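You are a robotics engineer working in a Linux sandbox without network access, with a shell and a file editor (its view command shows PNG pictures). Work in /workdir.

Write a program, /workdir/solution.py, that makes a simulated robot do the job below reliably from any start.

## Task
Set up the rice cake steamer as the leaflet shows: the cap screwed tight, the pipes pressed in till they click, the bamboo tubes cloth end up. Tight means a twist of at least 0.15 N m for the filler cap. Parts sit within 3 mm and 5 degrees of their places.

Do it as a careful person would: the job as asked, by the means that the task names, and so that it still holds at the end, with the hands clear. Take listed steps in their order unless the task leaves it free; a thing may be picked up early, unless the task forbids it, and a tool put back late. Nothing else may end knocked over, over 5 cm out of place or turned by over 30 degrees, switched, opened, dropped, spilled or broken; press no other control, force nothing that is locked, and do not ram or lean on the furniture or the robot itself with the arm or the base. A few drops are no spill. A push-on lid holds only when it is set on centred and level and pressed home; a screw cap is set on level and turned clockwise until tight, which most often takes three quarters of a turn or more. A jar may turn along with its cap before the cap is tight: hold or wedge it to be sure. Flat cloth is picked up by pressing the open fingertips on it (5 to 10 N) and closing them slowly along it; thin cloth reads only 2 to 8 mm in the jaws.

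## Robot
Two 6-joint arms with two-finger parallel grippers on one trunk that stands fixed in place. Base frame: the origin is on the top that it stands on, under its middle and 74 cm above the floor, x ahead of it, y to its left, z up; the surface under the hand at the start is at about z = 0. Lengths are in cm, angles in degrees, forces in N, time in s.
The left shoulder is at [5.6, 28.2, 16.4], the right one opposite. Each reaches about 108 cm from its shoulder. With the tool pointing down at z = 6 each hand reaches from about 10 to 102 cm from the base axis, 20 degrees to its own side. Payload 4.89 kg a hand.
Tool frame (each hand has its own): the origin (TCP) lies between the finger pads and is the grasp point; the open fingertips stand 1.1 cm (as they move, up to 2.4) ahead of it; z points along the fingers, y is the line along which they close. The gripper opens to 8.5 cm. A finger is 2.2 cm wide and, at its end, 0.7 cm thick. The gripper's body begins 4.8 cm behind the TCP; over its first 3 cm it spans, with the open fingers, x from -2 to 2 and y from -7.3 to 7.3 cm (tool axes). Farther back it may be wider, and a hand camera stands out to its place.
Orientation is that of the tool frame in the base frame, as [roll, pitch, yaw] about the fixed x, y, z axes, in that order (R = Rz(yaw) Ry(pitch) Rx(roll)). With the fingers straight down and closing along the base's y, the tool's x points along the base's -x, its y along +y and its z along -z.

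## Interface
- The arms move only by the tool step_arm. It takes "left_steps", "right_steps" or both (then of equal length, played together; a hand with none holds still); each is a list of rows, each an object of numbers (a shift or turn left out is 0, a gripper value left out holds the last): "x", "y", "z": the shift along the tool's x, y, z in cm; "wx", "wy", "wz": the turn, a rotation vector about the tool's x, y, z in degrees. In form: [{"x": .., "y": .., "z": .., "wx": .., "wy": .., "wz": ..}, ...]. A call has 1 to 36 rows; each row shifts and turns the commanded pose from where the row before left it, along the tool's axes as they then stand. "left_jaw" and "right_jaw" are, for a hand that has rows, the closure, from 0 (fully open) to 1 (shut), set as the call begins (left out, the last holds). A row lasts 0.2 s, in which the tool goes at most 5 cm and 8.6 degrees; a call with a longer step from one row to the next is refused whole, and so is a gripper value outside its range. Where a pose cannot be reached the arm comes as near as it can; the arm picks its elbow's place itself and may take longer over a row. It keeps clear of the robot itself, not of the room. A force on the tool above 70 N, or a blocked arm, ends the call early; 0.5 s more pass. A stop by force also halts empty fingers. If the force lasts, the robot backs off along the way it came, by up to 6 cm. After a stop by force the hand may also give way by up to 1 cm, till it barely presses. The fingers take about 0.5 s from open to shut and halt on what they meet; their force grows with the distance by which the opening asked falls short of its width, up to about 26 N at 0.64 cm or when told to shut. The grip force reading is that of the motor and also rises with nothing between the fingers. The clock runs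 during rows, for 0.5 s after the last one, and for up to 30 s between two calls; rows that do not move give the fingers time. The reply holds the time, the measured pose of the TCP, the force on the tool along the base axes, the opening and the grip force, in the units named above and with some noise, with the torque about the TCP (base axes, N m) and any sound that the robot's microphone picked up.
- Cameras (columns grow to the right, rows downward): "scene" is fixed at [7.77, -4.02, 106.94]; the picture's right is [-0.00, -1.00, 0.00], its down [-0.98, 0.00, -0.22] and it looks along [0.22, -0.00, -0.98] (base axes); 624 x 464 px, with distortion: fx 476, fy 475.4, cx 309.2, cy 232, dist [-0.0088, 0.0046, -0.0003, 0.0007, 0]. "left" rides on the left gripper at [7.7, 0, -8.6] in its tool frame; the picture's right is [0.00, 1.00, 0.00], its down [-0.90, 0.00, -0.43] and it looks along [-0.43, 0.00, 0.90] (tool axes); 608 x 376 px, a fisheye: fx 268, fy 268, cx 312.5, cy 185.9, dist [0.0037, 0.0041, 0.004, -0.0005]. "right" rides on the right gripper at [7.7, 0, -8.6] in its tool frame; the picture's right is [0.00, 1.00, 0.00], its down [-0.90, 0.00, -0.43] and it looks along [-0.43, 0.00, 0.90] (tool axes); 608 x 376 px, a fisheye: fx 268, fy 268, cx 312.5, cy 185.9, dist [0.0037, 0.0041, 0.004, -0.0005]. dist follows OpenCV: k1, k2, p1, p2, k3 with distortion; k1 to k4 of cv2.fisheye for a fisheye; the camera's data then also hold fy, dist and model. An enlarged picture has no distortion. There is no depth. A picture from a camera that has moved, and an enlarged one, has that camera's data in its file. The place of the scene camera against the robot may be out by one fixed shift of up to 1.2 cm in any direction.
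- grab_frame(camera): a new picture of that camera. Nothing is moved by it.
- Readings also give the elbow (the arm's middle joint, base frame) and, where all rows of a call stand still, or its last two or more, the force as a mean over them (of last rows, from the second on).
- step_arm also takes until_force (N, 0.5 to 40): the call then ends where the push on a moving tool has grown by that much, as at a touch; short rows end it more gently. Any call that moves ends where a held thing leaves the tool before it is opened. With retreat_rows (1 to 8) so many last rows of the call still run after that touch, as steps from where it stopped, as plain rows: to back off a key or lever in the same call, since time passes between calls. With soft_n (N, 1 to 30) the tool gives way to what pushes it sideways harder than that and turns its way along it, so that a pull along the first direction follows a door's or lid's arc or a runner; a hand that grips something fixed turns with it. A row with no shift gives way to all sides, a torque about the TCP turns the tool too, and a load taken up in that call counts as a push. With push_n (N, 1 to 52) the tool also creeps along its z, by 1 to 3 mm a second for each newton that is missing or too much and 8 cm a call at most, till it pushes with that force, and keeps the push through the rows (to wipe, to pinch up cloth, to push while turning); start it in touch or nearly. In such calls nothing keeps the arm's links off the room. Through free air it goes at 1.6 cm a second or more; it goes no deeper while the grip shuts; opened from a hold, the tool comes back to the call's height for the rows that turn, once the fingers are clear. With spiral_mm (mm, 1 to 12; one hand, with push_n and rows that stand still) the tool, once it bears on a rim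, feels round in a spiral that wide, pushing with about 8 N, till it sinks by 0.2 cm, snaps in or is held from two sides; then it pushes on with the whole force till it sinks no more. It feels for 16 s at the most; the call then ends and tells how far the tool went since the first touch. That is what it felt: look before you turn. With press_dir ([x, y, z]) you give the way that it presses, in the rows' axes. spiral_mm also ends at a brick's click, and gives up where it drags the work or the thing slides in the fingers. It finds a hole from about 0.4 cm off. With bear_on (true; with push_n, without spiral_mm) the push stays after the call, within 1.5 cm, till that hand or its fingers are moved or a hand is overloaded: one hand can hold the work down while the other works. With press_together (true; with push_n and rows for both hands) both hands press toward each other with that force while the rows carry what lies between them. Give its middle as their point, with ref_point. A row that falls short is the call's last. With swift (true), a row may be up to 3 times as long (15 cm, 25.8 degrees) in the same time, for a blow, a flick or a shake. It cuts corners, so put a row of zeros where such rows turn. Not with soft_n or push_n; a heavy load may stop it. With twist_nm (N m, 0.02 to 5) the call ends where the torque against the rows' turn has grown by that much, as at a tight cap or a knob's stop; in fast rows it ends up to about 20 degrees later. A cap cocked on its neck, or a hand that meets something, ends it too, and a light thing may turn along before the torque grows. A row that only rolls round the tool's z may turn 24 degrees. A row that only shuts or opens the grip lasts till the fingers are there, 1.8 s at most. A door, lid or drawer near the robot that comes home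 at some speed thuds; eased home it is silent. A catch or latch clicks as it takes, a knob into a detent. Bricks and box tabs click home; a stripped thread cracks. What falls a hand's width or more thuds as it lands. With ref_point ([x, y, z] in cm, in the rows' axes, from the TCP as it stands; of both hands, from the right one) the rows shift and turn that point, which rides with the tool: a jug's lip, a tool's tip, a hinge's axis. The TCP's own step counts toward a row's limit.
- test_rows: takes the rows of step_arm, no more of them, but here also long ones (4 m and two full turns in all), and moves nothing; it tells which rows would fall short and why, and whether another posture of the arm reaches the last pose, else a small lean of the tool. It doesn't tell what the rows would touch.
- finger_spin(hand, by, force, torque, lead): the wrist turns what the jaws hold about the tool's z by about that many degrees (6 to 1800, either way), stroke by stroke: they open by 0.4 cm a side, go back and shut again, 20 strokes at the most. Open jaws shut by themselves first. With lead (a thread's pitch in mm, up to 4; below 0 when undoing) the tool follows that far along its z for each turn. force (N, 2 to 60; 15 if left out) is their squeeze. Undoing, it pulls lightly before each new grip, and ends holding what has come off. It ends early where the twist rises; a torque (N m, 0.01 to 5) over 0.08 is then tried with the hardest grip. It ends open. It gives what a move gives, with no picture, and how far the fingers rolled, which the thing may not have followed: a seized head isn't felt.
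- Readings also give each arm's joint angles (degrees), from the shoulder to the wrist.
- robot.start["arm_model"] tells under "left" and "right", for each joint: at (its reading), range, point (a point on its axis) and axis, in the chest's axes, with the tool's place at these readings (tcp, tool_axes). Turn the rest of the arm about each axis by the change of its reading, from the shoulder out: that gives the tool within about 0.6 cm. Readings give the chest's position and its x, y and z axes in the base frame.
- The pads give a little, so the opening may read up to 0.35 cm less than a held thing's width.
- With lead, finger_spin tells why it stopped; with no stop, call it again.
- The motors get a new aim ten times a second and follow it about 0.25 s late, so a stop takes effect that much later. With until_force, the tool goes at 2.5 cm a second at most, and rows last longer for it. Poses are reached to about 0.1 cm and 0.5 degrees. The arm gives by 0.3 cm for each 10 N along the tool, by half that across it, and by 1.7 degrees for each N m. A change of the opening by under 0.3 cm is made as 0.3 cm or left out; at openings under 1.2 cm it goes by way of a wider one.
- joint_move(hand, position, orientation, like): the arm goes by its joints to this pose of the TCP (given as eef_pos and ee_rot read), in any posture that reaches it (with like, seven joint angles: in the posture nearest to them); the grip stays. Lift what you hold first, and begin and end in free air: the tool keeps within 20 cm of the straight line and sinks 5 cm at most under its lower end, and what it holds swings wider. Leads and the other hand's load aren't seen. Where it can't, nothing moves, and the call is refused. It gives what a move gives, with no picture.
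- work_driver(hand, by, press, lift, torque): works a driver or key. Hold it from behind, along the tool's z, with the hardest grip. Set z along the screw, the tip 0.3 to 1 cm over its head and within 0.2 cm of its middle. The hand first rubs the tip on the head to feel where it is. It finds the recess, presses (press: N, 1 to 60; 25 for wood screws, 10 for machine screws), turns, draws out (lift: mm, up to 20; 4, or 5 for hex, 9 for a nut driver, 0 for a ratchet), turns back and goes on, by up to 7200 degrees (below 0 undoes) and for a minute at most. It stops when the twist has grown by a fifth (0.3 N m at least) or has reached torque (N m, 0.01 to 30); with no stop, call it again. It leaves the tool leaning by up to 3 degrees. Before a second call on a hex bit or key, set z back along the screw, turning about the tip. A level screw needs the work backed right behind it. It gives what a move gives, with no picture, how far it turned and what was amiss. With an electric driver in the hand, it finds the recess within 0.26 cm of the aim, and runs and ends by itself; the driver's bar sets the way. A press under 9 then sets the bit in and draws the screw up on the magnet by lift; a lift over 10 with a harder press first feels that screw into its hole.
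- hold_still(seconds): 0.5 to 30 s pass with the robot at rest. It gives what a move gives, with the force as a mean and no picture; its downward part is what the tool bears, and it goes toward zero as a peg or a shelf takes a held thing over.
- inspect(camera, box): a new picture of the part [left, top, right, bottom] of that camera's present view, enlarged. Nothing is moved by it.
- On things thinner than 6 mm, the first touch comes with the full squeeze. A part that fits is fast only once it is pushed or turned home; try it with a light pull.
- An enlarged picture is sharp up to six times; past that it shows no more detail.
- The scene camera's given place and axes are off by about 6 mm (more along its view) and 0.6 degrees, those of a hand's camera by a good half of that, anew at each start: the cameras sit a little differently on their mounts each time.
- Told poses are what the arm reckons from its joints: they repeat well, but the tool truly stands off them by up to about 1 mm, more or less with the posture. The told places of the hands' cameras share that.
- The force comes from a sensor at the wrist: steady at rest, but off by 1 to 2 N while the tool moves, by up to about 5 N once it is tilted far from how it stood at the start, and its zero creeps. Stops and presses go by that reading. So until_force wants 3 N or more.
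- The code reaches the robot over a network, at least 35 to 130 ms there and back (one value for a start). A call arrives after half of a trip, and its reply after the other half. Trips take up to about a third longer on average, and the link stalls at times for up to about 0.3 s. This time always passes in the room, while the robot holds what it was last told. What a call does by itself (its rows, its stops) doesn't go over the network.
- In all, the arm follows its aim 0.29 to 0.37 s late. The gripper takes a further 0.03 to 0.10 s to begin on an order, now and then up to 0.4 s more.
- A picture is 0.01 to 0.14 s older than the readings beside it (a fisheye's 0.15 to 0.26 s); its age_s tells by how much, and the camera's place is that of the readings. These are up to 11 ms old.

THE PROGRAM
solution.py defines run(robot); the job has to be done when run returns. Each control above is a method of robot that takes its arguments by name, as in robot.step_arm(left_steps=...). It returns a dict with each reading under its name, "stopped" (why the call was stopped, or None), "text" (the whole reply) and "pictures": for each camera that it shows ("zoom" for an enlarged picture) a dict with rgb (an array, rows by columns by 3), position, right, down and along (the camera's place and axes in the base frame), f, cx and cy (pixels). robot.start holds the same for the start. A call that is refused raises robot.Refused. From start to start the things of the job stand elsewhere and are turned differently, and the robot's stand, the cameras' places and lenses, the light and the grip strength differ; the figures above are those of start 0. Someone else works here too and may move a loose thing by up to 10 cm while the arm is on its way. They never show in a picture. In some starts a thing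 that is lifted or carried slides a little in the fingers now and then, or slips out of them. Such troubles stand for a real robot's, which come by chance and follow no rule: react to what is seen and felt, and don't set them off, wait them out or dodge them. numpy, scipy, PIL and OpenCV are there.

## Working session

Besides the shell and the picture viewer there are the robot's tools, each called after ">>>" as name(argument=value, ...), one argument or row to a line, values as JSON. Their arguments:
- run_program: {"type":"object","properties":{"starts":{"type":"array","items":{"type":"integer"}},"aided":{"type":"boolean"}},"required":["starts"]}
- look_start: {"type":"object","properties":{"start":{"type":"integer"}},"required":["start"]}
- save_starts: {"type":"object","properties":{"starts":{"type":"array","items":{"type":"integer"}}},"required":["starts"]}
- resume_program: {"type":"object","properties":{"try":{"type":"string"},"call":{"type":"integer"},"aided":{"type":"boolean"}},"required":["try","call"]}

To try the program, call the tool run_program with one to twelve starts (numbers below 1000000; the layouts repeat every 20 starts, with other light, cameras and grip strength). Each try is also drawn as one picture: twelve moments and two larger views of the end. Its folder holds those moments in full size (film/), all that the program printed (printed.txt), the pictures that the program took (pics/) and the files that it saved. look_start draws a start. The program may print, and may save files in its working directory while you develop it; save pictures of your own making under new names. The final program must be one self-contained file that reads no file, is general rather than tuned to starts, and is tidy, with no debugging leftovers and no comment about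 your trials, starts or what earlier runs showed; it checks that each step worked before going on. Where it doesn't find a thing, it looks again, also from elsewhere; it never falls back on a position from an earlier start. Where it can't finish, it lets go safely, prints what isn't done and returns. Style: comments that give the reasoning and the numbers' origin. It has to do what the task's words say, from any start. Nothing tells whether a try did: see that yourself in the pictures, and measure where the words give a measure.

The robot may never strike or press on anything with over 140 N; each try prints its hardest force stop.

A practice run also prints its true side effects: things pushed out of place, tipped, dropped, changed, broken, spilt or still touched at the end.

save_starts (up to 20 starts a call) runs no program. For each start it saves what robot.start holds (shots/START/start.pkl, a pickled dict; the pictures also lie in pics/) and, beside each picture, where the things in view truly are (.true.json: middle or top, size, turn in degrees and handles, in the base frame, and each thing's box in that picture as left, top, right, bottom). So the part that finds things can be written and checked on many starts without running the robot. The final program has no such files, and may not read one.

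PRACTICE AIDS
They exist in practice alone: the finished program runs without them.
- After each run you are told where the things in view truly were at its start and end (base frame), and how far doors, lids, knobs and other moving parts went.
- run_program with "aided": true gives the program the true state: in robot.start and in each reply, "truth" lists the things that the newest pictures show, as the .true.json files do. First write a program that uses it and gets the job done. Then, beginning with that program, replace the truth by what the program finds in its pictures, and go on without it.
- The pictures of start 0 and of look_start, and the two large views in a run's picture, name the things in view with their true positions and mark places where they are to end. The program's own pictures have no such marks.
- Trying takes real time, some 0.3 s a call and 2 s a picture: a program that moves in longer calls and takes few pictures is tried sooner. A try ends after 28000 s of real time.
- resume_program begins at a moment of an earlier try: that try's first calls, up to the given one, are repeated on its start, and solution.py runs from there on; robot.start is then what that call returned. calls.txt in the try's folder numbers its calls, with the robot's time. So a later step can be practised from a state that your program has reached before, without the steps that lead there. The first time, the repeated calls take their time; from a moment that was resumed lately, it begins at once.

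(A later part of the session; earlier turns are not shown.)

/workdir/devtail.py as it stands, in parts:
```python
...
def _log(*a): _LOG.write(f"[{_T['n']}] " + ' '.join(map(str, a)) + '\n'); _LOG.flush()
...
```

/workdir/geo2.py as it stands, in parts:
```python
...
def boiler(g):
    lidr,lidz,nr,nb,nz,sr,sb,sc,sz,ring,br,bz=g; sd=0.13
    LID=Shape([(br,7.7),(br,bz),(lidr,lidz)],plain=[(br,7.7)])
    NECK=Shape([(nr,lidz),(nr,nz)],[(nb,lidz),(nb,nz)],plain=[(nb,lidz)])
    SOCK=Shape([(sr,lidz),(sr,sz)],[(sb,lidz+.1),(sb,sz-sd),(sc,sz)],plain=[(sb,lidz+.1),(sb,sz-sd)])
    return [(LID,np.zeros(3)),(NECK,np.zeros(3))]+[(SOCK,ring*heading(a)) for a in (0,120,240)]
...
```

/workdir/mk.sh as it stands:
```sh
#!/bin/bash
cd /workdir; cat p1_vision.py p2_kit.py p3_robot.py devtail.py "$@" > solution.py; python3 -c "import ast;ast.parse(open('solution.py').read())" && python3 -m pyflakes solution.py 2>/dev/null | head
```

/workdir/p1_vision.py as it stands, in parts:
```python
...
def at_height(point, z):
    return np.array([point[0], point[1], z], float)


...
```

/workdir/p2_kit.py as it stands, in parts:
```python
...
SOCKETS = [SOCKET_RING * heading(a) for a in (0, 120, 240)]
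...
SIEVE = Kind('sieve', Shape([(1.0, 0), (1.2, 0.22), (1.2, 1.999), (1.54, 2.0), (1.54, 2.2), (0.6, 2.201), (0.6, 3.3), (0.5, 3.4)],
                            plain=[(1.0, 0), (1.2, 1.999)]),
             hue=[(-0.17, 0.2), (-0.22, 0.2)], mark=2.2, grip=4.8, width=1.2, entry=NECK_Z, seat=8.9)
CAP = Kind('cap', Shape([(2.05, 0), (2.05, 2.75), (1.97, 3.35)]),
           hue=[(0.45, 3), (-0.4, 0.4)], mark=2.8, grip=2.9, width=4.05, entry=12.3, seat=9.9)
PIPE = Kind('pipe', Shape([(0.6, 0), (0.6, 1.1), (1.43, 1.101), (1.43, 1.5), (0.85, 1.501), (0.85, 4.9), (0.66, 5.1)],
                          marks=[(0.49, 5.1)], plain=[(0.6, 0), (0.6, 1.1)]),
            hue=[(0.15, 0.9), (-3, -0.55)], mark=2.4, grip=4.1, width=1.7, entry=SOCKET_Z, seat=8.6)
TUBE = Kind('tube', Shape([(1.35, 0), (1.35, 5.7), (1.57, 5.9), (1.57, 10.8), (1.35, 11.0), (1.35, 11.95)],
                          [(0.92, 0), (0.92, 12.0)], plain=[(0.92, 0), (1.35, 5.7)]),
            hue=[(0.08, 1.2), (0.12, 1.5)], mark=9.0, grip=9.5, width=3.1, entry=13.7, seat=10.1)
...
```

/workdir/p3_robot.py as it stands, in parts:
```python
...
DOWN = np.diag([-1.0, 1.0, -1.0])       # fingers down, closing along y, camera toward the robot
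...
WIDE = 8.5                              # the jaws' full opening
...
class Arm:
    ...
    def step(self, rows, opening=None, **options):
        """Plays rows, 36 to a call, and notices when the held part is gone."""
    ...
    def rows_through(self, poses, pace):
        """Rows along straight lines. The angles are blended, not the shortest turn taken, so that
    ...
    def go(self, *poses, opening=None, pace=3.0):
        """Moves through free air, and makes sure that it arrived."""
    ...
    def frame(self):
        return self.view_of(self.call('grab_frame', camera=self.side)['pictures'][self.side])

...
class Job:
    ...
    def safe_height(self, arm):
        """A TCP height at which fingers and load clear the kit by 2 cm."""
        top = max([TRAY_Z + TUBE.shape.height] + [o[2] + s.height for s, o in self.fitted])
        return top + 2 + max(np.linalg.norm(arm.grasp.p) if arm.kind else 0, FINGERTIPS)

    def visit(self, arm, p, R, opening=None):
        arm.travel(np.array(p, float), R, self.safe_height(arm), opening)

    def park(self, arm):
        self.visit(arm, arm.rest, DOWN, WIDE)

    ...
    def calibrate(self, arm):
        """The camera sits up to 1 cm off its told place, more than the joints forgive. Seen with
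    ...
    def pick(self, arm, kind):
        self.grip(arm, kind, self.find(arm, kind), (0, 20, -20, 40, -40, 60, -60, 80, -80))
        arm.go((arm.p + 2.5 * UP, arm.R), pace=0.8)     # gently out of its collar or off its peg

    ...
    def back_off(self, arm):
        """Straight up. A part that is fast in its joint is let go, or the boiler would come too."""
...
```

>>> run_program(
  starts=[52,53,54,55,56,57,58,59,60,61,63,64],
  aided=true,
)

```text
start 52: the program ran to its end; ended at 623 s after 351 calls; force stops 0; side effects: none; picture: runs/018_start52/film.png
truly, at the start (base frame, cm): tin boiler middle [33.7, -8.8, 5.5], turned -88.0 degrees; bamboo tube middle [31.8, -31.9, 6.4], turned -94.0 degrees; bamboo tube middle [31.3, -40.4, 6.4], turned -94.0 degrees; bamboo tube middle [30.7, -48.9, 6.4], turned -94.0 degrees; filler sieve middle [28.1, 18.3, 2.1], turned -101.0 degrees; steam pipe middle [41.4, 29.5, 3.1], turned -101.0 degrees; steam pipe middle [39.8, 21.2, 3.1], turned -101.0 degrees; steam pipe middle [38.3, 12.8, 3.1], turned -101.0 degrees; filler cap middle [29.9, 28.1, 2.1], turned -101.0 degrees; steamer leaflet middle [60.6, -8.4, 13.3], turned -90.0 degrees; yellow t-shirt middle [46.0, 53.3, 2.6], its own corners (two of the hem, then the upper outer ends) [[42.5, 55.0, 0.2], [41.1, 53.1, 0.2], [45.9, 44.6, 0.1], [37.3, 63.0, 0.1]], the middle of its top edge [47.0, 58.6, 0.2], 24% lying open; beige parts tray middle [35.9, 21.9, 0.8], turned -101.0 degrees
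truly, at the end (base frame, cm): tin boiler middle [33.7, -8.9, 5.5], turned -88.0 degrees; bamboo tube middle [30.8, -14.2, 16.1], turned -33.0 degrees; bamboo tube middle [39.6, -8.7, 16.1], turned -132.0 degrees; bamboo tube middle [30.5, -3.8, 16.1], turned 169.0 degrees; steam pipe middle [30.9, -14.2, 11.2], turned -39.0 degrees; steam pipe middle [30.5, -3.8, 11.2], turned -159.0 degrees; steam pipe middle [39.7, -8.7, 11.2], turned -99.0 degrees; filler cap middle [33.7, -8.9, 11.6], turned 164.0 degrees; beige peg tray middle [31.3, -40.4, 1.1], turned -94.0 degrees; yellow t-shirt middle [46.0, 53.3, 2.6], its own corners (two of the hem, then the upper outer ends) [[42.5, 55.0, 0.2], [41.1, 53.1, 0.2], [45.9, 44.6, 0.1], [37.3, 63.0, 0.1]], the middle of its top edge [47.0, 58.6, 0.2], 24% lying open; beige parts tray middle [35.9, 21.9, 0.8], turned -101.0 degrees
The steamer is set up.

start 53: the program ran to its end; ended at 607 s after 359 calls; force stops 0; side effects: none; picture: runs/018_start53/film.png
truly, at the start (base frame, cm): tin boiler middle [30.3, -7.4, 5.5], turned -88.0 degrees; bamboo tube middle [31.7, -31.7, 6.4], turned -89.0 degrees; bamboo tube middle [31.8, -40.2, 6.4], turned -89.0 degrees; bamboo tube middle [31.9, -48.7, 6.4], turned -89.0 degrees; filler sieve middle [25.8, 20.0, 2.1], turned -101.0 degrees; steam pipe middle [39.2, 31.1, 3.1], turned -101.0 degrees; steam pipe middle [37.5, 22.7, 3.1], turned -101.0 degrees; steam pipe middle [35.9, 14.4, 3.1], turned -101.0 degrees; filler cap middle [27.7, 29.8, 2.1], turned -101.0 degrees; steamer leaflet middle [60.6, -8.4, 13.3], turned -90.0 degrees; beige parts tray middle [33.6, 23.5, 0.8], turned -101.0 degrees; yellow t-shirt middle [46.0, 53.3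, 2.6], its own corners (two of the hem, then the upper outer ends) [[42.5, 55.0, 0.2], [41.1, 53.1, 0.2], [45.9, 44.6, 0.1], [37.3, 63.0, 0.1]], the middle of its top edge [47.0, 58.6, 0.2], 24% lying open
truly, at the end (base frame, cm): tin boiler middle [30.2, -7.4, 5.5], turned -88.0 degrees; bamboo tube middle [27.3, -12.7, 16.1], turned -28.0 degrees; bamboo tube middle [36.1, -7.2, 16.1], turned -87.0 degrees; bamboo tube middle [27.0, -2.3, 16.1], turned 173.0 degrees; steam pipe middle [27.0, -2.3, 11.2], turned -159.0 degrees; steam pipe middle [36.2, -7.2, 11.2], turned -99.0 degrees; steam pipe middle [27.4, -12.7, 11.2], turned -39.0 degrees; filler cap middle [30.2, -7.4, 11.6], turned 164.0 degrees; beige peg tray middle [31.8, -40.2, 1.1], turned -89.0 degrees; yellow t-shirt middle [46.0, 53.3, 2.6], its own corners (two of the hem, then the upper outer ends) [[42.5, 55.0, 0.2], [41.1, 53.1, 0.2], [45.9, 44.6, 0.1], [37.3, 63.0, 0.1]], the middle of its top edge [47.0, 58.6, 0.2], 24% lying open; beige parts tray middle [33.6, 23.5, 0.8], turned -101.0 degrees
The steamer is set up.

start 54: the program ran to its end; ended at 639 s after 363 calls; force stops 0; side effects: none; picture: runs/018_start54/film.png
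truly, at the start (base frame, cm): tin boiler middle [30.5, -7.6, 5.5], turned -86.0 degrees; bamboo tube middle [32.0, -30.1, 6.4], turned -85.0 degrees; bamboo tube middle [32.8, -38.6, 6.4], turned -85.0 degrees; bamboo tube middle [33.6, -47.0, 6.4], turned -85.0 degrees; filler sieve middle [26.1, 20.1, 2.1], turned -102.0 degrees; steam pipe middle [39.7, 31.0, 3.1], turned -102.0 degrees; steam pipe middle [37.9, 22.7, 3.1], turned -102.0 degrees; steam pipe middle [36.1, 14.4, 3.1], turned -102.0 degrees; filler cap middle [28.2, 29.9, 2.1], turned -102.0 degrees; steamer leaflet middle [60.6, -8.4, 13.3], turned -90.0 degrees; yellow t-shirt middle [46.0, 53.3, 2.6], its own corners (two of the hem, then the upper outer ends) [[42.5, 55.0, 0.2], [41.1, 53.1, 0.2], [45.9, 44.6, 0.1], [37.3, 63.0, 0.1]], the middle of its top edge [47.0, 58.6, 0.2], 24% lying open
truly, at the end (base frame, cm): tin boiler middle [30.4, -7.7, 5.5], turned -86.0 degrees; bamboo tube middle [27.7, -13.1, 16.1], turned -21.0 degrees; bamboo tube middle [36.4, -7.3, 16.1], turned -121.0 degrees; bamboo tube middle [27.1, -2.7, 16.1], turned 180.0 degrees; steam pipe middle [36.4, -7.3, 11.2], turned -98.0 degrees; steam pipe middle [27.1, -2.7, 11.2], turned -158.0 degrees; steam pipe middle [27.8, -13.1, 11.2], turned -38.0 degrees; filler cap middle [30.4, -7.7, 11.6], turned 163.0 degrees; beige peg tray middle [32.8, -38.6, 1.1], turned -85.0 degrees; yellow t-shirt middle [46.0, 53.3, 2.6], its own corners (two of the hem, then the upper outer ends) [[42.5, 55.0, 0.2], [41.1, 53.1, 0.2], [45.9, 44.6, 0.1], [37.3, 63.0, 0.1]], the middle of its top edge [47.0, 58.6, 0.2], 24% lying open; beige parts tray middle [34.0, 23.5, 0.8], turned -102.0 degrees
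The steamer is set up.

start 55: the program ran to its end; ended at 623 s after 365 calls; force stops 0; side effects: none; picture: runs/018_start55/film.png
truly, at the start (base frame, cm): tin boiler middle [33.9, 0.5, 5.5], turned -92.0 degrees; bamboo tube middle [36.1, -21.5, 6.4], turned -86.0 degrees; bamboo tube middle [36.6, -30.0, 6.4], turned -86.0 degrees; bamboo tube middle [37.2, -38.5, 6.4], turned -86.0 degrees; filler sieve middle [30.6, 27.8, 2.1], turned -96.0 degrees; steam pipe middle [42.9, 40.1, 3.1], turned -96.0 degrees; steam pipe middle [42.1, 31.6, 3.1], turned -96.0 degrees; steam pipe middle [41.2, 23.2, 3.1], turned -96.0 degrees; filler cap middle [31.6, 37.7, 2.1], turned -96.0 degrees; steamer leaflet middle [65.6, 1.6, 13.3], turned -90.0 degrees; beige parts tray middle [38.1, 32.0, 0.8], turned -96.0 degrees; yellow t-shirt middle [51.0, 63.3, 2.6], its own corners (two of the hem, then the upper outer ends) [[47.5, 65.0, 0.2], [46.1, 63.1, 0.2], [50.9, 54.6, 0.1], [42.3, 73.0, 0.1]], the middle of its top edge [52.0, 68.6, 0.2], 24% lying open; beige peg tray middle [36.6, -30.0, 1.1], turned -86.0 degrees
truly, at the end (base frame, cm): tin boiler middle [33.9, 0.4, 5.5], turned -93.0 degrees; bamboo tube middle [31.2, 5.8, 16.1], turned 171.0 degrees; bamboo tube middle [30.6, -4.6, 16.1], turned -30.0 degrees; bamboo tube middle [39.9, 0.1, 16.1], turned -129.0 degrees; steam pipe middle [30.6, -4.6, 11.2], turned -39.0 degrees; steam pipe middle [31.1, 5.8, 11.2], turned -160.0 degrees; steam pipe middle [39.9, 0.1, 11.2], turned -100.0 degrees; filler cap middle [33.9, 0.4, 11.6], turned 168.0 degrees; beige parts tray middle [38.1, 32.0, 0.8], turned -96.0 degrees; beige peg tray middle [36.6, -30.0, 1.1], turned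 -86.0 degrees; yellow t-shirt middle [51.0, 63.3, 2.6], its own corners (two of the hem, then the upper outer ends) [[47.5, 65.0, 0.2], [46.1, 63.1, 0.2], [50.9, 54.6, 0.1], [42.3, 73.0, 0.1]], the middle of its top edge [52.0, 68.6, 0.2], 24% lying open
The steamer is set up.

start 56: the program ran to its end; ended at 606 s after 359 calls; force stops 0; side effects: none; picture: runs/018_start56/film.png
truly, at the start (base frame, cm): tin boiler middle [28.8, -7.5, 5.5], turned -91.0 degrees; bamboo tube middle [32.0, -30.4, 6.4], turned -96.0 degrees; bamboo tube middle [31.1, -38.9, 6.4], turned -96.0 degrees; bamboo tube middle [30.1, -47.3, 6.4], turned -96.0 degrees; filler sieve middle [26.1, 20.1, 2.1], turned -102.0 degrees; steam pipe middle [39.7, 31.0, 3.1], turned -102.0 degrees; steam pipe middle [37.9, 22.7, 3.1], turned -102.0 degrees; steam pipe middle [36.1, 14.4, 3.1], turned -102.0 degrees; filler cap middle [28.2, 29.9, 2.1], turned -102.0 degrees; steamer leaflet middle [60.5, -7.8, 13.3], turned -90.0 degrees; beige parts tray middle [34.0, 23.5, 0.8], turned -102.0 degrees; beige peg tray middle [31.1, -38.9, 1.1], turned -96.0 degrees
truly, at the end (base frame, cm): tin boiler middle [28.8, -7.5, 5.5], turned -91.0 degrees; bamboo tube middle [25.7, -12.6, 16.1], turned -38.0 degrees; bamboo tube middle [34.8, -7.5, 16.1], turned -143.0 degrees; bamboo tube middle [25.9, -2.2, 16.1], turned 163.0 degrees; steam pipe middle [25.7, -12.6, 11.2], turned -42.0 degrees; steam pipe middle [34.8, -7.5, 11.2], turned -103.0 degrees; steam pipe middle [25.9, -2.2, 11.2], turned -163.0 degrees; filler cap middle [28.8, -7.5, 11.6], turned 163.0 degrees; beige peg tray middle [31.1, -38.9, 1.1], turned -96.0 degrees; yellow t-shirt middle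 [46.0, 53.3, 2.6], its own corners (two of the hem, then the upper outer ends) [[42.5, 55.0, 0.2], [41.1, 53.1, 0.2], [45.9, 44.6, 0.1], [37.3, 63.0, 0.1]], the middle of its top edge [47.0, 58.6, 0.2], 24% lying open; beige parts tray middle [34.0, 23.5, 0.8], turned -102.0 degrees
The steamer is set up.

start 57: the program ran to its end; ended at 637 s after 357 calls; force stops 0; side effects: none; picture: runs/018_start57/film.png
truly, at the start (base frame, cm): tin boiler middle [36.0, 1.7, 5.5], turned -85.0 degrees; bamboo tube middle [37.0, -18.7, 6.4], turned -89.0 degrees; bamboo tube middle [37.1, -27.2, 6.4], turned -89.0 degrees; bamboo tube middle [37.3, -35.7, 6.4], turned -89.0 degrees; filler sieve middle [31.1, 30.1, 2.1], turned -102.0 degrees; steam pipe middle [44.7, 41.0, 3.1], turned -102.0 degrees; steam pipe middle [42.9, 32.7, 3.1], turned -102.0 degrees; steam pipe middle [41.1, 24.4, 3.1], turned -102.0 degrees; filler cap middle [33.2, 39.9, 2.1], turned -102.0 degrees; beige parts tray middle [39.0, 33.5, 0.8], turned -102.0 degrees; yellow t-shirt middle [51.0, 63.3, 2.6], its own corners (two of the hem, then the upper outer ends) [[47.5, 65.0, 0.2], [46.1, 63.1, 0.2], [50.9, 54.6, 0.1], [42.3, 73.0, 0.1]], the middle of its top edge [52.0, 68.6, 0.2], 24% lying open; steamer leaflet middle [65.1, 3.1, 13.3], turned -91.0 degrees
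truly, at the end (base frame, cm): tin boiler middle [36.0, 1.7, 5.5], turned -85.0 degrees; bamboo tube middle [32.6, 6.6, 16.1], turned -145.0 degrees; bamboo tube middle [33.4, -3.7, 16.1], turned -24.0 degrees; bamboo tube middle [41.9, 2.2, 16.1], turned -124.0 degrees; steam pipe middle [42.0, 2.2, 11.2], turned -98.0 degrees; steam pipe middle [33.4, -3.7, 11.2], turned -38.0 degrees; steam pipe middle [32.6, 6.6, 11.2], turned -158.0 degrees; filler cap middle [36.0, 1.7, 11.6], turned 164.0 degrees; beige parts tray middle [39.0, 33.5, 0.8], turned -102.0 degrees; beige peg tray middle [37.1, -27.2, 1.1], turned -89.0 degrees
the cap is no longer where it was; trying again
the tube did not go in; trying again
The steamer is set up.

start 58: the program ran to its end; ended at 605 s after 359 calls; force stops 0; side effects: none; picture: runs/018_start58/film.png
truly, at the start (base frame, cm): tin boiler middle [33.3, -3.3, 5.5], turned -98.0 degrees; bamboo tube middle [36.8, -24.5, 6.4], turned -87.0 degrees; bamboo tube middle [37.3, -33.0, 6.4], turned -87.0 degrees; bamboo tube middle [37.8, -41.5, 6.4], turned -87.0 degrees; filler sieve middle [31.6, 24.6, 2.1], turned -100.0 degrees; steam pipe middle [44.8, 35.9, 3.1], turned -100.0 degrees; steam pipe middle [43.3, 27.6, 3.1], turned -100.0 degrees; steam pipe middle [41.9, 19.2, 3.1], turned -100.0 degrees; filler cap middle [33.4, 34.4, 2.1], turned -100.0 degrees; steamer leaflet middle [65.6, -3.4, 13.3], turned -90.0 degrees; beige parts tray middle [39.4, 28.3, 0.8], turned -100.0 degrees; yellow t-shirt middle [51.0, 58.3, 2.6], its own corners (two of the hem, then the upper outer ends) [[47.5, 60.0, 0.2], [46.1, 58.1, 0.2], [50.9, 49.6, 0.1], [42.3, 68.0, 0.1]], the middle of its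 top edge [52.0, 63.6, 0.2], 24% lying open; beige peg tray middle [37.3, -33.0, 1.1], turned -87.0 degrees
truly, at the end (base frame, cm): tin boiler middle [33.2, -3.4, 5.5], turned -98.0 degrees; bamboo tube middle [39.1, -4.3, 16.1], turned -135.0 degrees; bamboo tube middle [29.5, -8.1, 16.1], turned -28.0 degrees; bamboo tube middle [30.9, 2.2, 16.1], turned -180.0 degrees; steam pipe middle [30.9, 2.2, 11.2], turned -169.0 degrees; steam pipe middle [39.1, -4.3, 11.2], turned -109.0 degrees; steam pipe middle [29.4, -8.1, 11.2], turned -49.0 degrees; filler cap middle [33.2, -3.4, 11.6], turned 164.0 degrees; beige peg tray middle [37.3, -33.0, 1.1], turned -87.0 degrees; beige parts tray middle [39.4, 28.3, 0.8], turned -100.0 degrees; yellow t-shirt middle [51.0, 58.3, 2.6], its own corners (two of the hem, then the upper outer ends) [[47.5, 60.0, 0.2], [46.1, 58.1, 0.2], [50.9, 49.6, 0.1], [42.3, 68.0, 0.1]], the middle of its top edge [52.0, 63.6, 0.2], 24% lying open
The steamer is set up.

start 59: the program ran to its end; ended at 599 s after 361 calls; force stops 0; side effects: none; picture: runs/018_start59/film.png
truly, at the start (base frame, cm): tin boiler middle [37.8, -3.6, 5.5], turned -93.0 degrees; bamboo tube middle [36.5, -25.0, 6.4], turned -91.0 degrees; bamboo tube middle [36.4, -33.5, 6.4], turned -91.0 degrees; bamboo tube middle [36.3, -42.0, 6.4], turned -91.0 degrees; filler sieve middle [31.6, 21.6, 2.1], turned -93.0 degrees; steam pipe middle [43.3, 34.4, 3.1], turned -93.0 degrees; steam pipe middle [42.8, 25.9, 3.1], turned -93.0 degrees; steam pipe middle [42.4, 17.5, 3.1], turned -93.0 degrees; filler cap middle [32.1, 31.5, 2.1], turned -93.0 degrees; beige parts tray middle [38.8, 26.2, 0.8], turned -93.0 degrees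; steamer leaflet middle [65.6, -3.4, 13.3], turned -90.0 degrees; yellow t-shirt middle [51.0, 58.3, 2.6], its own corners (two of the hem, then the upper outer ends) [[47.5, 60.0, 0.2], [46.1, 58.1, 0.2], [50.9, 49.6, 0.1], [42.3, 68.0, 0.1]], the middle of its top edge [52.0, 63.6, 0.2], 24% lying open; beige peg tray middle [36.4, -33.5, 1.1], turned -91.0 degrees
truly, at the end (base frame, cm): tin boiler middle [37.8, -3.7, 5.5], turned -95.0 degrees; bamboo tube middle [43.8, -4.2, 16.1], turned -133.0 degrees; bamboo tube middle [34.4, -8.6, 16.1], turned -36.0 degrees; bamboo tube middle [35.3, 1.8, 16.1], turned 173.0 degrees; steam pipe middle [35.3, 1.8, 11.2], turned -159.0 degrees; steam pipe middle [34.4, -8.6, 11.2], turned -40.0 degrees; steam pipe middle [43.8, -4.2, 11.2], turned -99.0 degrees; filler cap middle [37.8, -3.7, 11.6], turned 169.0 degrees; beige peg tray middle [36.4, -33.5, 1.1], turned -91.0 degrees; beige parts tray middle [38.8, 26.2, 0.8], turned -93.0 degrees; yellow t-shirt middle [51.0, 58.3, 2.6], its own corners (two of the hem, then the upper outer ends) [[47.5, 60.0, 0.2], [46.1, 58.1, 0.2], [50.9, 49.6, 0.1], [42.3, 68.0, 0.1]], the middle of its top edge [52.0, 63.6, 0.2], 24% lying open
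The steamer is set up.

start 60: the program ran to its end; ended at 602 s after 352 calls; force stops 0; side effects: none; picture: runs/018_start60/film.png
truly, at the start (base frame, cm): tin boiler middle [28.2, -9.5, 5.5], turned -90.0 degrees; bamboo tube middle [34.0, -29.0, 6.4], turned -90.0 degrees; bamboo tube middle [34.0, -37.5, 6.4], turned -90.0 degrees; bamboo tube middle [34.0, -46.0, 6.4], turned -90.0 degrees; filler sieve middle [27.0, 20.8, 2.1], turned -100.0 degrees; steam pipe middle [40.1, 32.2, 3.1], turned -100.0 degrees; steam pipe middle [38.7, 23.8, 3.1], turned -100.0 degrees; steam pipe middle [37.2, 15.4, 3.1], turned -100.0 degrees; filler cap middle [28.7, 30.6, 2.1], turned -100.0 degrees; steamer leaflet middle [60.6, -8.4, 13.3], turned -90.0 degrees; beige parts tray middle [34.8, 24.5, 0.8], turned -100.0 degrees; yellow t-shirt middle [46.0, 53.3, 2.6], its own corners (two of the hem, then the upper outer ends) [[42.5, 55.0, 0.2], [41.1, 53.1, 0.2], [45.9, 44.6, 0.1], [37.3, 63.0, 0.1]], the middle of its top edge [47.0, 58.6, 0.2], 24% lying open; beige peg tray middle [34.0, -37.5, 1.1], turned -90.0 degrees
truly, at the end (base frame, cm): tin boiler middle [28.2, -9.5, 5.5], turned -90.0 degrees; bamboo tube middle [25.2, -14.7, 16.1], turned -31.0 degrees; bamboo tube middle [34.2, -9.6, 16.1], turned -130.0 degrees; bamboo tube middle [25.2, -4.3, 16.1], turned 170.0 degrees; steam pipe middle [34.2, -9.5, 11.2], turned -101.0 degrees; steam pipe middle [25.2, -4.3, 11.2], turned -161.0 degrees; steam pipe middle [25.2, -14.7, 11.2], turned -41.0 degrees; filler cap middle [28.2, -9.5, 11.6], turned 165.0 degrees; beige peg tray middle [34.0, -37.5, 1.1], turned -90.0 degrees; yellow t-shirt middle [46.0, 53.3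, 2.6], its own corners (two of the hem, then the upper outer ends) [[42.5, 55.0, 0.2], [41.1, 53.1, 0.2], [45.9, 44.6, 0.1], [37.3, 63.0, 0.1]], the middle of its top edge [47.0, 58.6, 0.2], 24% lying open; beige parts tray middle [34.8, 24.5, 0.8], turned -100.0 degrees
The steamer is set up.

start 61: the program ran to its end; ended at 589 s after 362 calls; force stops 0; side effects: none; picture: runs/018_start61/film.png
truly, at the start (base frame, cm): tin boiler middle [29.7, -12.3, 5.5], turned -88.0 degrees; bamboo tube middle [32.9, -32.5, 6.4], turned -90.0 degrees; bamboo tube middle [32.9, -41.0, 6.4], turned -90.0 degrees; bamboo tube middle [32.9, -49.5, 6.4], turned -90.0 degrees; filler sieve middle [27.3, 14.5, 2.1], turned -98.0 degrees; steam pipe middle [40.2, 26.2, 3.1], turned -98.0 degrees; steam pipe middle [38.9, 17.8, 3.1], turned -98.0 degrees; steam pipe middle [37.7, 9.4, 3.1], turned -98.0 degrees; filler cap middle [28.8, 24.4, 2.1], turned -98.0 degrees; steamer leaflet middle [60.6, -13.4, 13.3], turned -90.0 degrees; beige parts tray middle [34.9, 18.4, 0.8], turned -98.0 degrees; yellow t-shirt middle [46.0, 48.3, 2.6], its own corners (two of the hem, then the upper outer ends) [[42.5, 50.0, 0.2], [41.1, 48.1, 0.2], [45.9, 39.7, 0.1], [37.3, 58.0, 0.1]], the middle of its top edge [47.0, 53.7, 0.2], 24% lying open; beige peg tray middle [32.9, -41.0, 1.1], turned -90.0 degrees
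truly, at the end (base frame, cm): tin boiler middle [29.6, -12.3, 5.5], turned -89.0 degrees; bamboo tube middle [26.7, -17.6, 16.1], turned -29.0 degrees; bamboo tube middle [35.6, -12.2, 16.1], turned -128.0 degrees; bamboo tube middle [26.5, -7.2, 16.1], turned 172.0 degrees; steam pipe middle [35.6, -12.2, 11.2], turned -98.0 degrees; steam pipe middle [26.7, -17.6, 11.2], turned -38.0 degrees; steam pipe middle [26.5, -7.2, 11.2], turned -160.0 degrees; filler cap middle [29.6, -12.3, 11.6], turned 166.0 degrees; beige peg tray middle [32.9, -41.0, 1.1], turned -90.0 degrees; yellow t-shirt middle [46.0, 48.3, 2.6], its own corners (two of the hem, then the upper outer ends) [[42.5, 50.0, 0.2], [41.1, 48.1, 0.2], [45.9, 39.7, 0.1], [37.3, 58.0, 0.1]], the middle of its top edge [47.0, 53.7, 0.2], 24% lying open
The steamer is set up.

start 63: the program ran to its end; ended at 645 s after 377 calls; force stops 0; side effects: none; picture: runs/018_start63/film.png
truly, at the start (base frame, cm): tin boiler middle [32.5, -8.0, 5.5], turned -86.0 degrees; bamboo tube middle [32.5, -29.8, 6.4], turned -88.0 degrees; bamboo tube middle [32.8, -38.3, 6.4], turned -88.0 degrees; bamboo tube middle [33.1, -46.8, 6.4], turned -88.0 degrees; filler sieve middle [26.6, 20.3, 2.1], turned -103.0 degrees; steam pipe middle [40.4, 30.9, 3.1], turned -103.0 degrees; steam pipe middle [38.4, 22.6, 3.1], turned -103.0 degrees; steam pipe middle [36.5, 14.4, 3.1], turned -103.0 degrees; filler cap middle [28.9, 30.0, 2.1], turned -103.0 degrees; steamer leaflet middle [60.7, -9.5, 13.3], turned -90.0 degrees; beige parts tray middle [34.5, 23.5, 0.8], turned -103.0 degrees; yellow t-shirt middle [46.0, 53.3, 2.6], its own corners (two of the hem, then the upper outer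 ends) [[42.5, 55.0, 0.2], [41.1, 53.1, 0.2], [45.9, 44.6, 0.1], [37.3, 63.0, 0.1]], the middle of its top edge [47.0, 58.6, 0.2], 24% lying open; beige peg tray middle [32.8, -38.3, 1.1], turned -88.0 degrees
truly, at the end (base frame, cm): tin boiler middle [32.6, -8.1, 5.5], turned -86.0 degrees; bamboo tube middle [29.9, -13.5, 16.1], turned -25.0 degrees; bamboo tube middle [38.5, -7.7, 16.1], turned -124.0 degrees; bamboo tube middle [29.1, -3.2, 16.1], turned -178.0 degrees; steam pipe middle [38.5, -7.7, 11.2], turned -100.0 degrees; steam pipe middle [29.2, -3.2, 11.2], turned -159.0 degrees; steam pipe middle [29.9, -13.5, 11.2], turned -39.0 degrees; filler cap middle [32.6, -8.1, 11.6], turned 161.0 degrees; beige peg tray middle [32.8, -38.3, 1.1], turned -88.0 degrees; yellow t-shirt middle [46.0, 53.3, 2.6], its own corners (two of the hem, then the upper outer ends) [[42.5, 55.0, 0.2], [41.1, 53.1, 0.2], [45.9, 44.6, 0.1], [37.3, 63.0, 0.1]], the middle of its top edge [47.0, 58.6, 0.2], 24% lying open; beige parts tray middle [34.5, 23.5, 0.8], turned -103.0 degrees
the cap is no longer where it was; trying again
The steamer is set up.

start 64: the program ran to its end; ended at 627 s after 359 calls; force stops 0; side effects: none; picture: runs/018_start64/film.png
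truly, at the start (base frame, cm): tin boiler middle [28.9, -8.9, 5.5], turned -88.0 degrees; bamboo tube middle [29.7, -31.9, 6.4], turned -79.0 degrees; bamboo tube middle [31.3, -40.2, 6.4], turned -79.0 degrees; bamboo tube middle [32.8, -48.6, 6.4], turned -79.0 degrees; filler sieve middle [28.1, 18.8, 2.1], turned -102.0 degrees; steam pipe middle [41.7, 29.7, 3.1], turned -102.0 degrees; steam pipe middle [39.9, 21.4, 3.1], turned -102.0 degrees; steam pipe middle [38.2, 13.1, 3.1], turned -102.0 degrees; filler cap middle [30.2, 28.6, 2.1], turned -102.0 degrees; steamer leaflet middle [60.6, -8.4, 13.3], turned -90.0 degrees; yellow t-shirt middle [46.0, 53.3, 2.6], its own corners (two of the hem, then the upper outer ends) [[42.5, 55.0, 0.2], [41.1, 53.1, 0.2], [45.9, 44.6, 0.1], [37.3, 63.0, 0.1]], the middle of its top edge [47.0, 58.6, 0.2], 24% lying open
truly, at the end (base frame, cm): tin boiler middle [28.9, -9.1, 5.5], turned -89.0 degrees; bamboo tube middle [26.0, -14.4, 16.1], turned -5.0 degrees; bamboo tube middle [34.9, -8.9, 16.1], turned -67.0 degrees; bamboo tube middle [25.8, -3.9, 16.1], turned -127.0 degrees; steam pipe middle [25.8, -4.0, 11.2], turned -160.0 degrees; steam pipe middle [34.9, -8.9, 11.2], turned -100.0 degrees; steam pipe middle [26.0, -14.3, 11.2], turned -40.0 degrees; filler cap middle [28.9, -9.1, 11.6], turned 163.0 degrees; beige peg tray middle [31.3, -40.2, 1.1], turned -79.0 degrees; yellow t-shirt middle [46.0, 53.3, 2.6], its own corners (two of the hem, then the upper outer ends) [[42.5, 55.0, 0.2], [41.1, 53.1, 0.2], [45.9, 44.6, 0.1], [37.3, 63.0, 0.1]], the middle of its top edge [47.0, 58.6, 0.2], 24% lying open; beige parts tray middle [36.0, 22.2, 0.8], turned -102.0 degrees
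The steamer is set up.
```

```bash
cd /workdir && cp p1_vision.py p2_kit.py p3_robot.py devtail.py old/ && V=1 python3 st.py 018 | cut -c1-220
```

```text
018_start52 ok 8 twist 0.49 F 24 ['[270]spiral']
018_start53 ok 8 twist 0.48 F 23 []
018_start54 ok 8 twist 0.51 F 24 []
018_start55 ok 8 twist 0.61 F 23 []
018_start56 ok 8 twist 0.59 F 22 ['[147]pipe dz 0.3 dx -0.0', '[296]tube dz 1.3 dx -0.1']
018_start57 ok 8 twist 0.42 F 23 ['[62]!the cap is no longer where it was', '[344]spiral', '[346]!the tube did not go in']
018_start58 ok 8 twist 0.51 F 24 []
018_start59 ok 8 twist 0.72 F 24 ['[235]spiral', '[338]tube dz 0.5 dx 0.0']
018_start60 ok 8 twist 0.4 F 23 []
018_start61 ok 8 twist 0.59 F 22 []
018_start63 ok 8 twist 0.53 F 23 ['[40]sieve dz 1.1 dx -0.1', '[68]!the cap is no longer where it was', '[257]spiral']
018_start64 ok 8 twist 0.36 F 23 ['[161]spiral']
('examine', 'cap') 12 score [0.53 0.53 0.55] err med [-0.04  0.   -0.04] p95 [0.09 0.11 0.06]
('examine', 'pipe') 36 score [0.65 0.67 0.72] err med [-0.02  0.02 -0.1 ] p95 [0.18 0.13 0.21]
('examine', 'sieve') 12 score [0.65 0.65 0.68] err med [ 0.   -0.01 -0.09] p95 [0.08 0.13 0.09]
('examine', 'tube') 36 score [0.56 0.56 0.64] err med [-0.04  0.02  0.15] p95 [0.16 0.14 0.05]
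('find', 'cap') 14 score [0.49 0.5  0.55] err med [ 0.02  0.02 -0.03] p95 [0.14 0.1  0.03]
('find', 'pipe') 36 score [0.62 0.63 0.66] err med [-0.03  0.   -0.17] p95 [0.23 0.16 0.02]
('find', 'sieve') 12 score [0.77 0.77 0.79] err med [-0.08 -0.   -0.05] p95 [0.18 0.12 0.04]
('find', 'tube') 36 score [0.63 0.63 0.66] err med [-0.02  0.05 -0.02] p95 [0.16 0.12 0.06]
('fit 1 calibrate', '') 72 score [0.59 0.6  0.65] err med [-0.02 -0.02  0.02] p95 [0.39 0.47 0.63]
('fit 1 pin_down', 'cap') 40 score [0.06 0.39 0.5 ] err med [ 0.04 -0.01 -0.05] p95 [0.3  0.43 0.08]
('fit 1 pin_down', 'pipe') 108 score [0.54 0.56 0.64] err med [ 0.09 -0.02 -0.16] p95 [0.19 0.12 0.08]
('fit 1 pin_down', 'sieve') 36 score [0.52 0.54 0.59] err med [ 0.06 -0.03 -0.05] p95 [0.17 0.08 0.05]
('fit 1 pin_down', 'tube') 122 score [0.15 0.23 0.63] err med [0.01 0.03 0.04] p95 [ 3.1  12.26  9.76]
('fit 2 compare', '') 293 score [0.44 0.49 0.56] err med [-0.01  0.   -0.02] p95 [0.14 0.12 0.08]
('fit 3 calibrate', '') 24 score [0.62 0.63 0.66] err med [-0.02  0.02  0.  ] p95 [0.12 0.1  0.  ]
('look_at_held', 'cap') 36 score [0.39 0.41 0.46] err med [ 0.02  0.09 -0.08] p95 [0.08 0.1  0.06]
('look_at_held', 'pipe') 111 score [0.55 0.57 0.6 ] err med [ 0.05 -0.02 -0.07] p95 [0.13 0.18 0.08]
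('look_at_held', 'sieve') 36 score [0.42 0.45 0.49] err med [ 0.07 -0.02 -0.04] p95 [0.14 0.1  0.29]
('look_at_held', 'tube') 110 score [0.41 0.44 0.5 ] err med [0.03 0.01 0.03] p95 [0.17 0.11 0.19]
('survey', '') 98 score [0.47 0.56 0.59] err med [-0.02  0.    0.  ] p95 [0.16 0.15 0.05]
```

```bash
cd /workdir && cat > ex7.py <<'E'
def _run(robot):
    import random
    job = Job(robot); L, R = job.left, job.right
    rng = random.Random(int(robot.start['pictures']['scene']['rgb'].sum()))
    for a in (L, R): job.park(a)
    job.calibrate(R); job.park(R); job.calibrate(L)
    out = []
    for arm, kind in ((L, SIEVE), (L, CAP), (L, PIPE), (L, PIPE), (R, TUBE), (R, TUBE)):
        if arm is R: job.park(L)
        try:
            job.pick(arm, kind)
            f = rng.uniform(0.0, 1.15); h = job.safe_height(arm)
            goal = job.boiler.p + (0 if kind in (SIEVE, CAP) else rng.choice(SOCKETS))
            p = arm.p + min(f, 1) * (goal - arm.p)
            arm.go((at_height(arm.p, h), arm.R))
            mid = arm.p + 0.85 * (at_height(p, h) - arm.p)
            arm.go((mid, arm.R))
            k = arm.kind; arm.kind = None
            arm.step(arm.rows_through([(at_height(p + 3 * (p - mid) / max(1, np.linalg.norm(p - mid)), h), arm.R)], 3), k.width + 0.5)
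            robot.hold_still(seconds=4)
            _log('DROP', kind.name, round(f, 2), p)
        except Trouble as t: job.back_off(arm)
    job.park(R)
    for arm in (L, R):
        for lo in arm.lookouts:
            job.visit(arm, lo, DOWN, WIDE); v = arm.frame()
            out.append(dict(n=v.n, side=arm.side, truth=_T['truth']))
        job.park(arm)
    robot.grab_frame(camera='scene'); out.append(dict(n=_T['n'], side='scene', truth=_T['truth']))
    json.dump(out, open('drops.json', 'w'))
E
./mk.sh ex7.py
```

```text
(no output)
```

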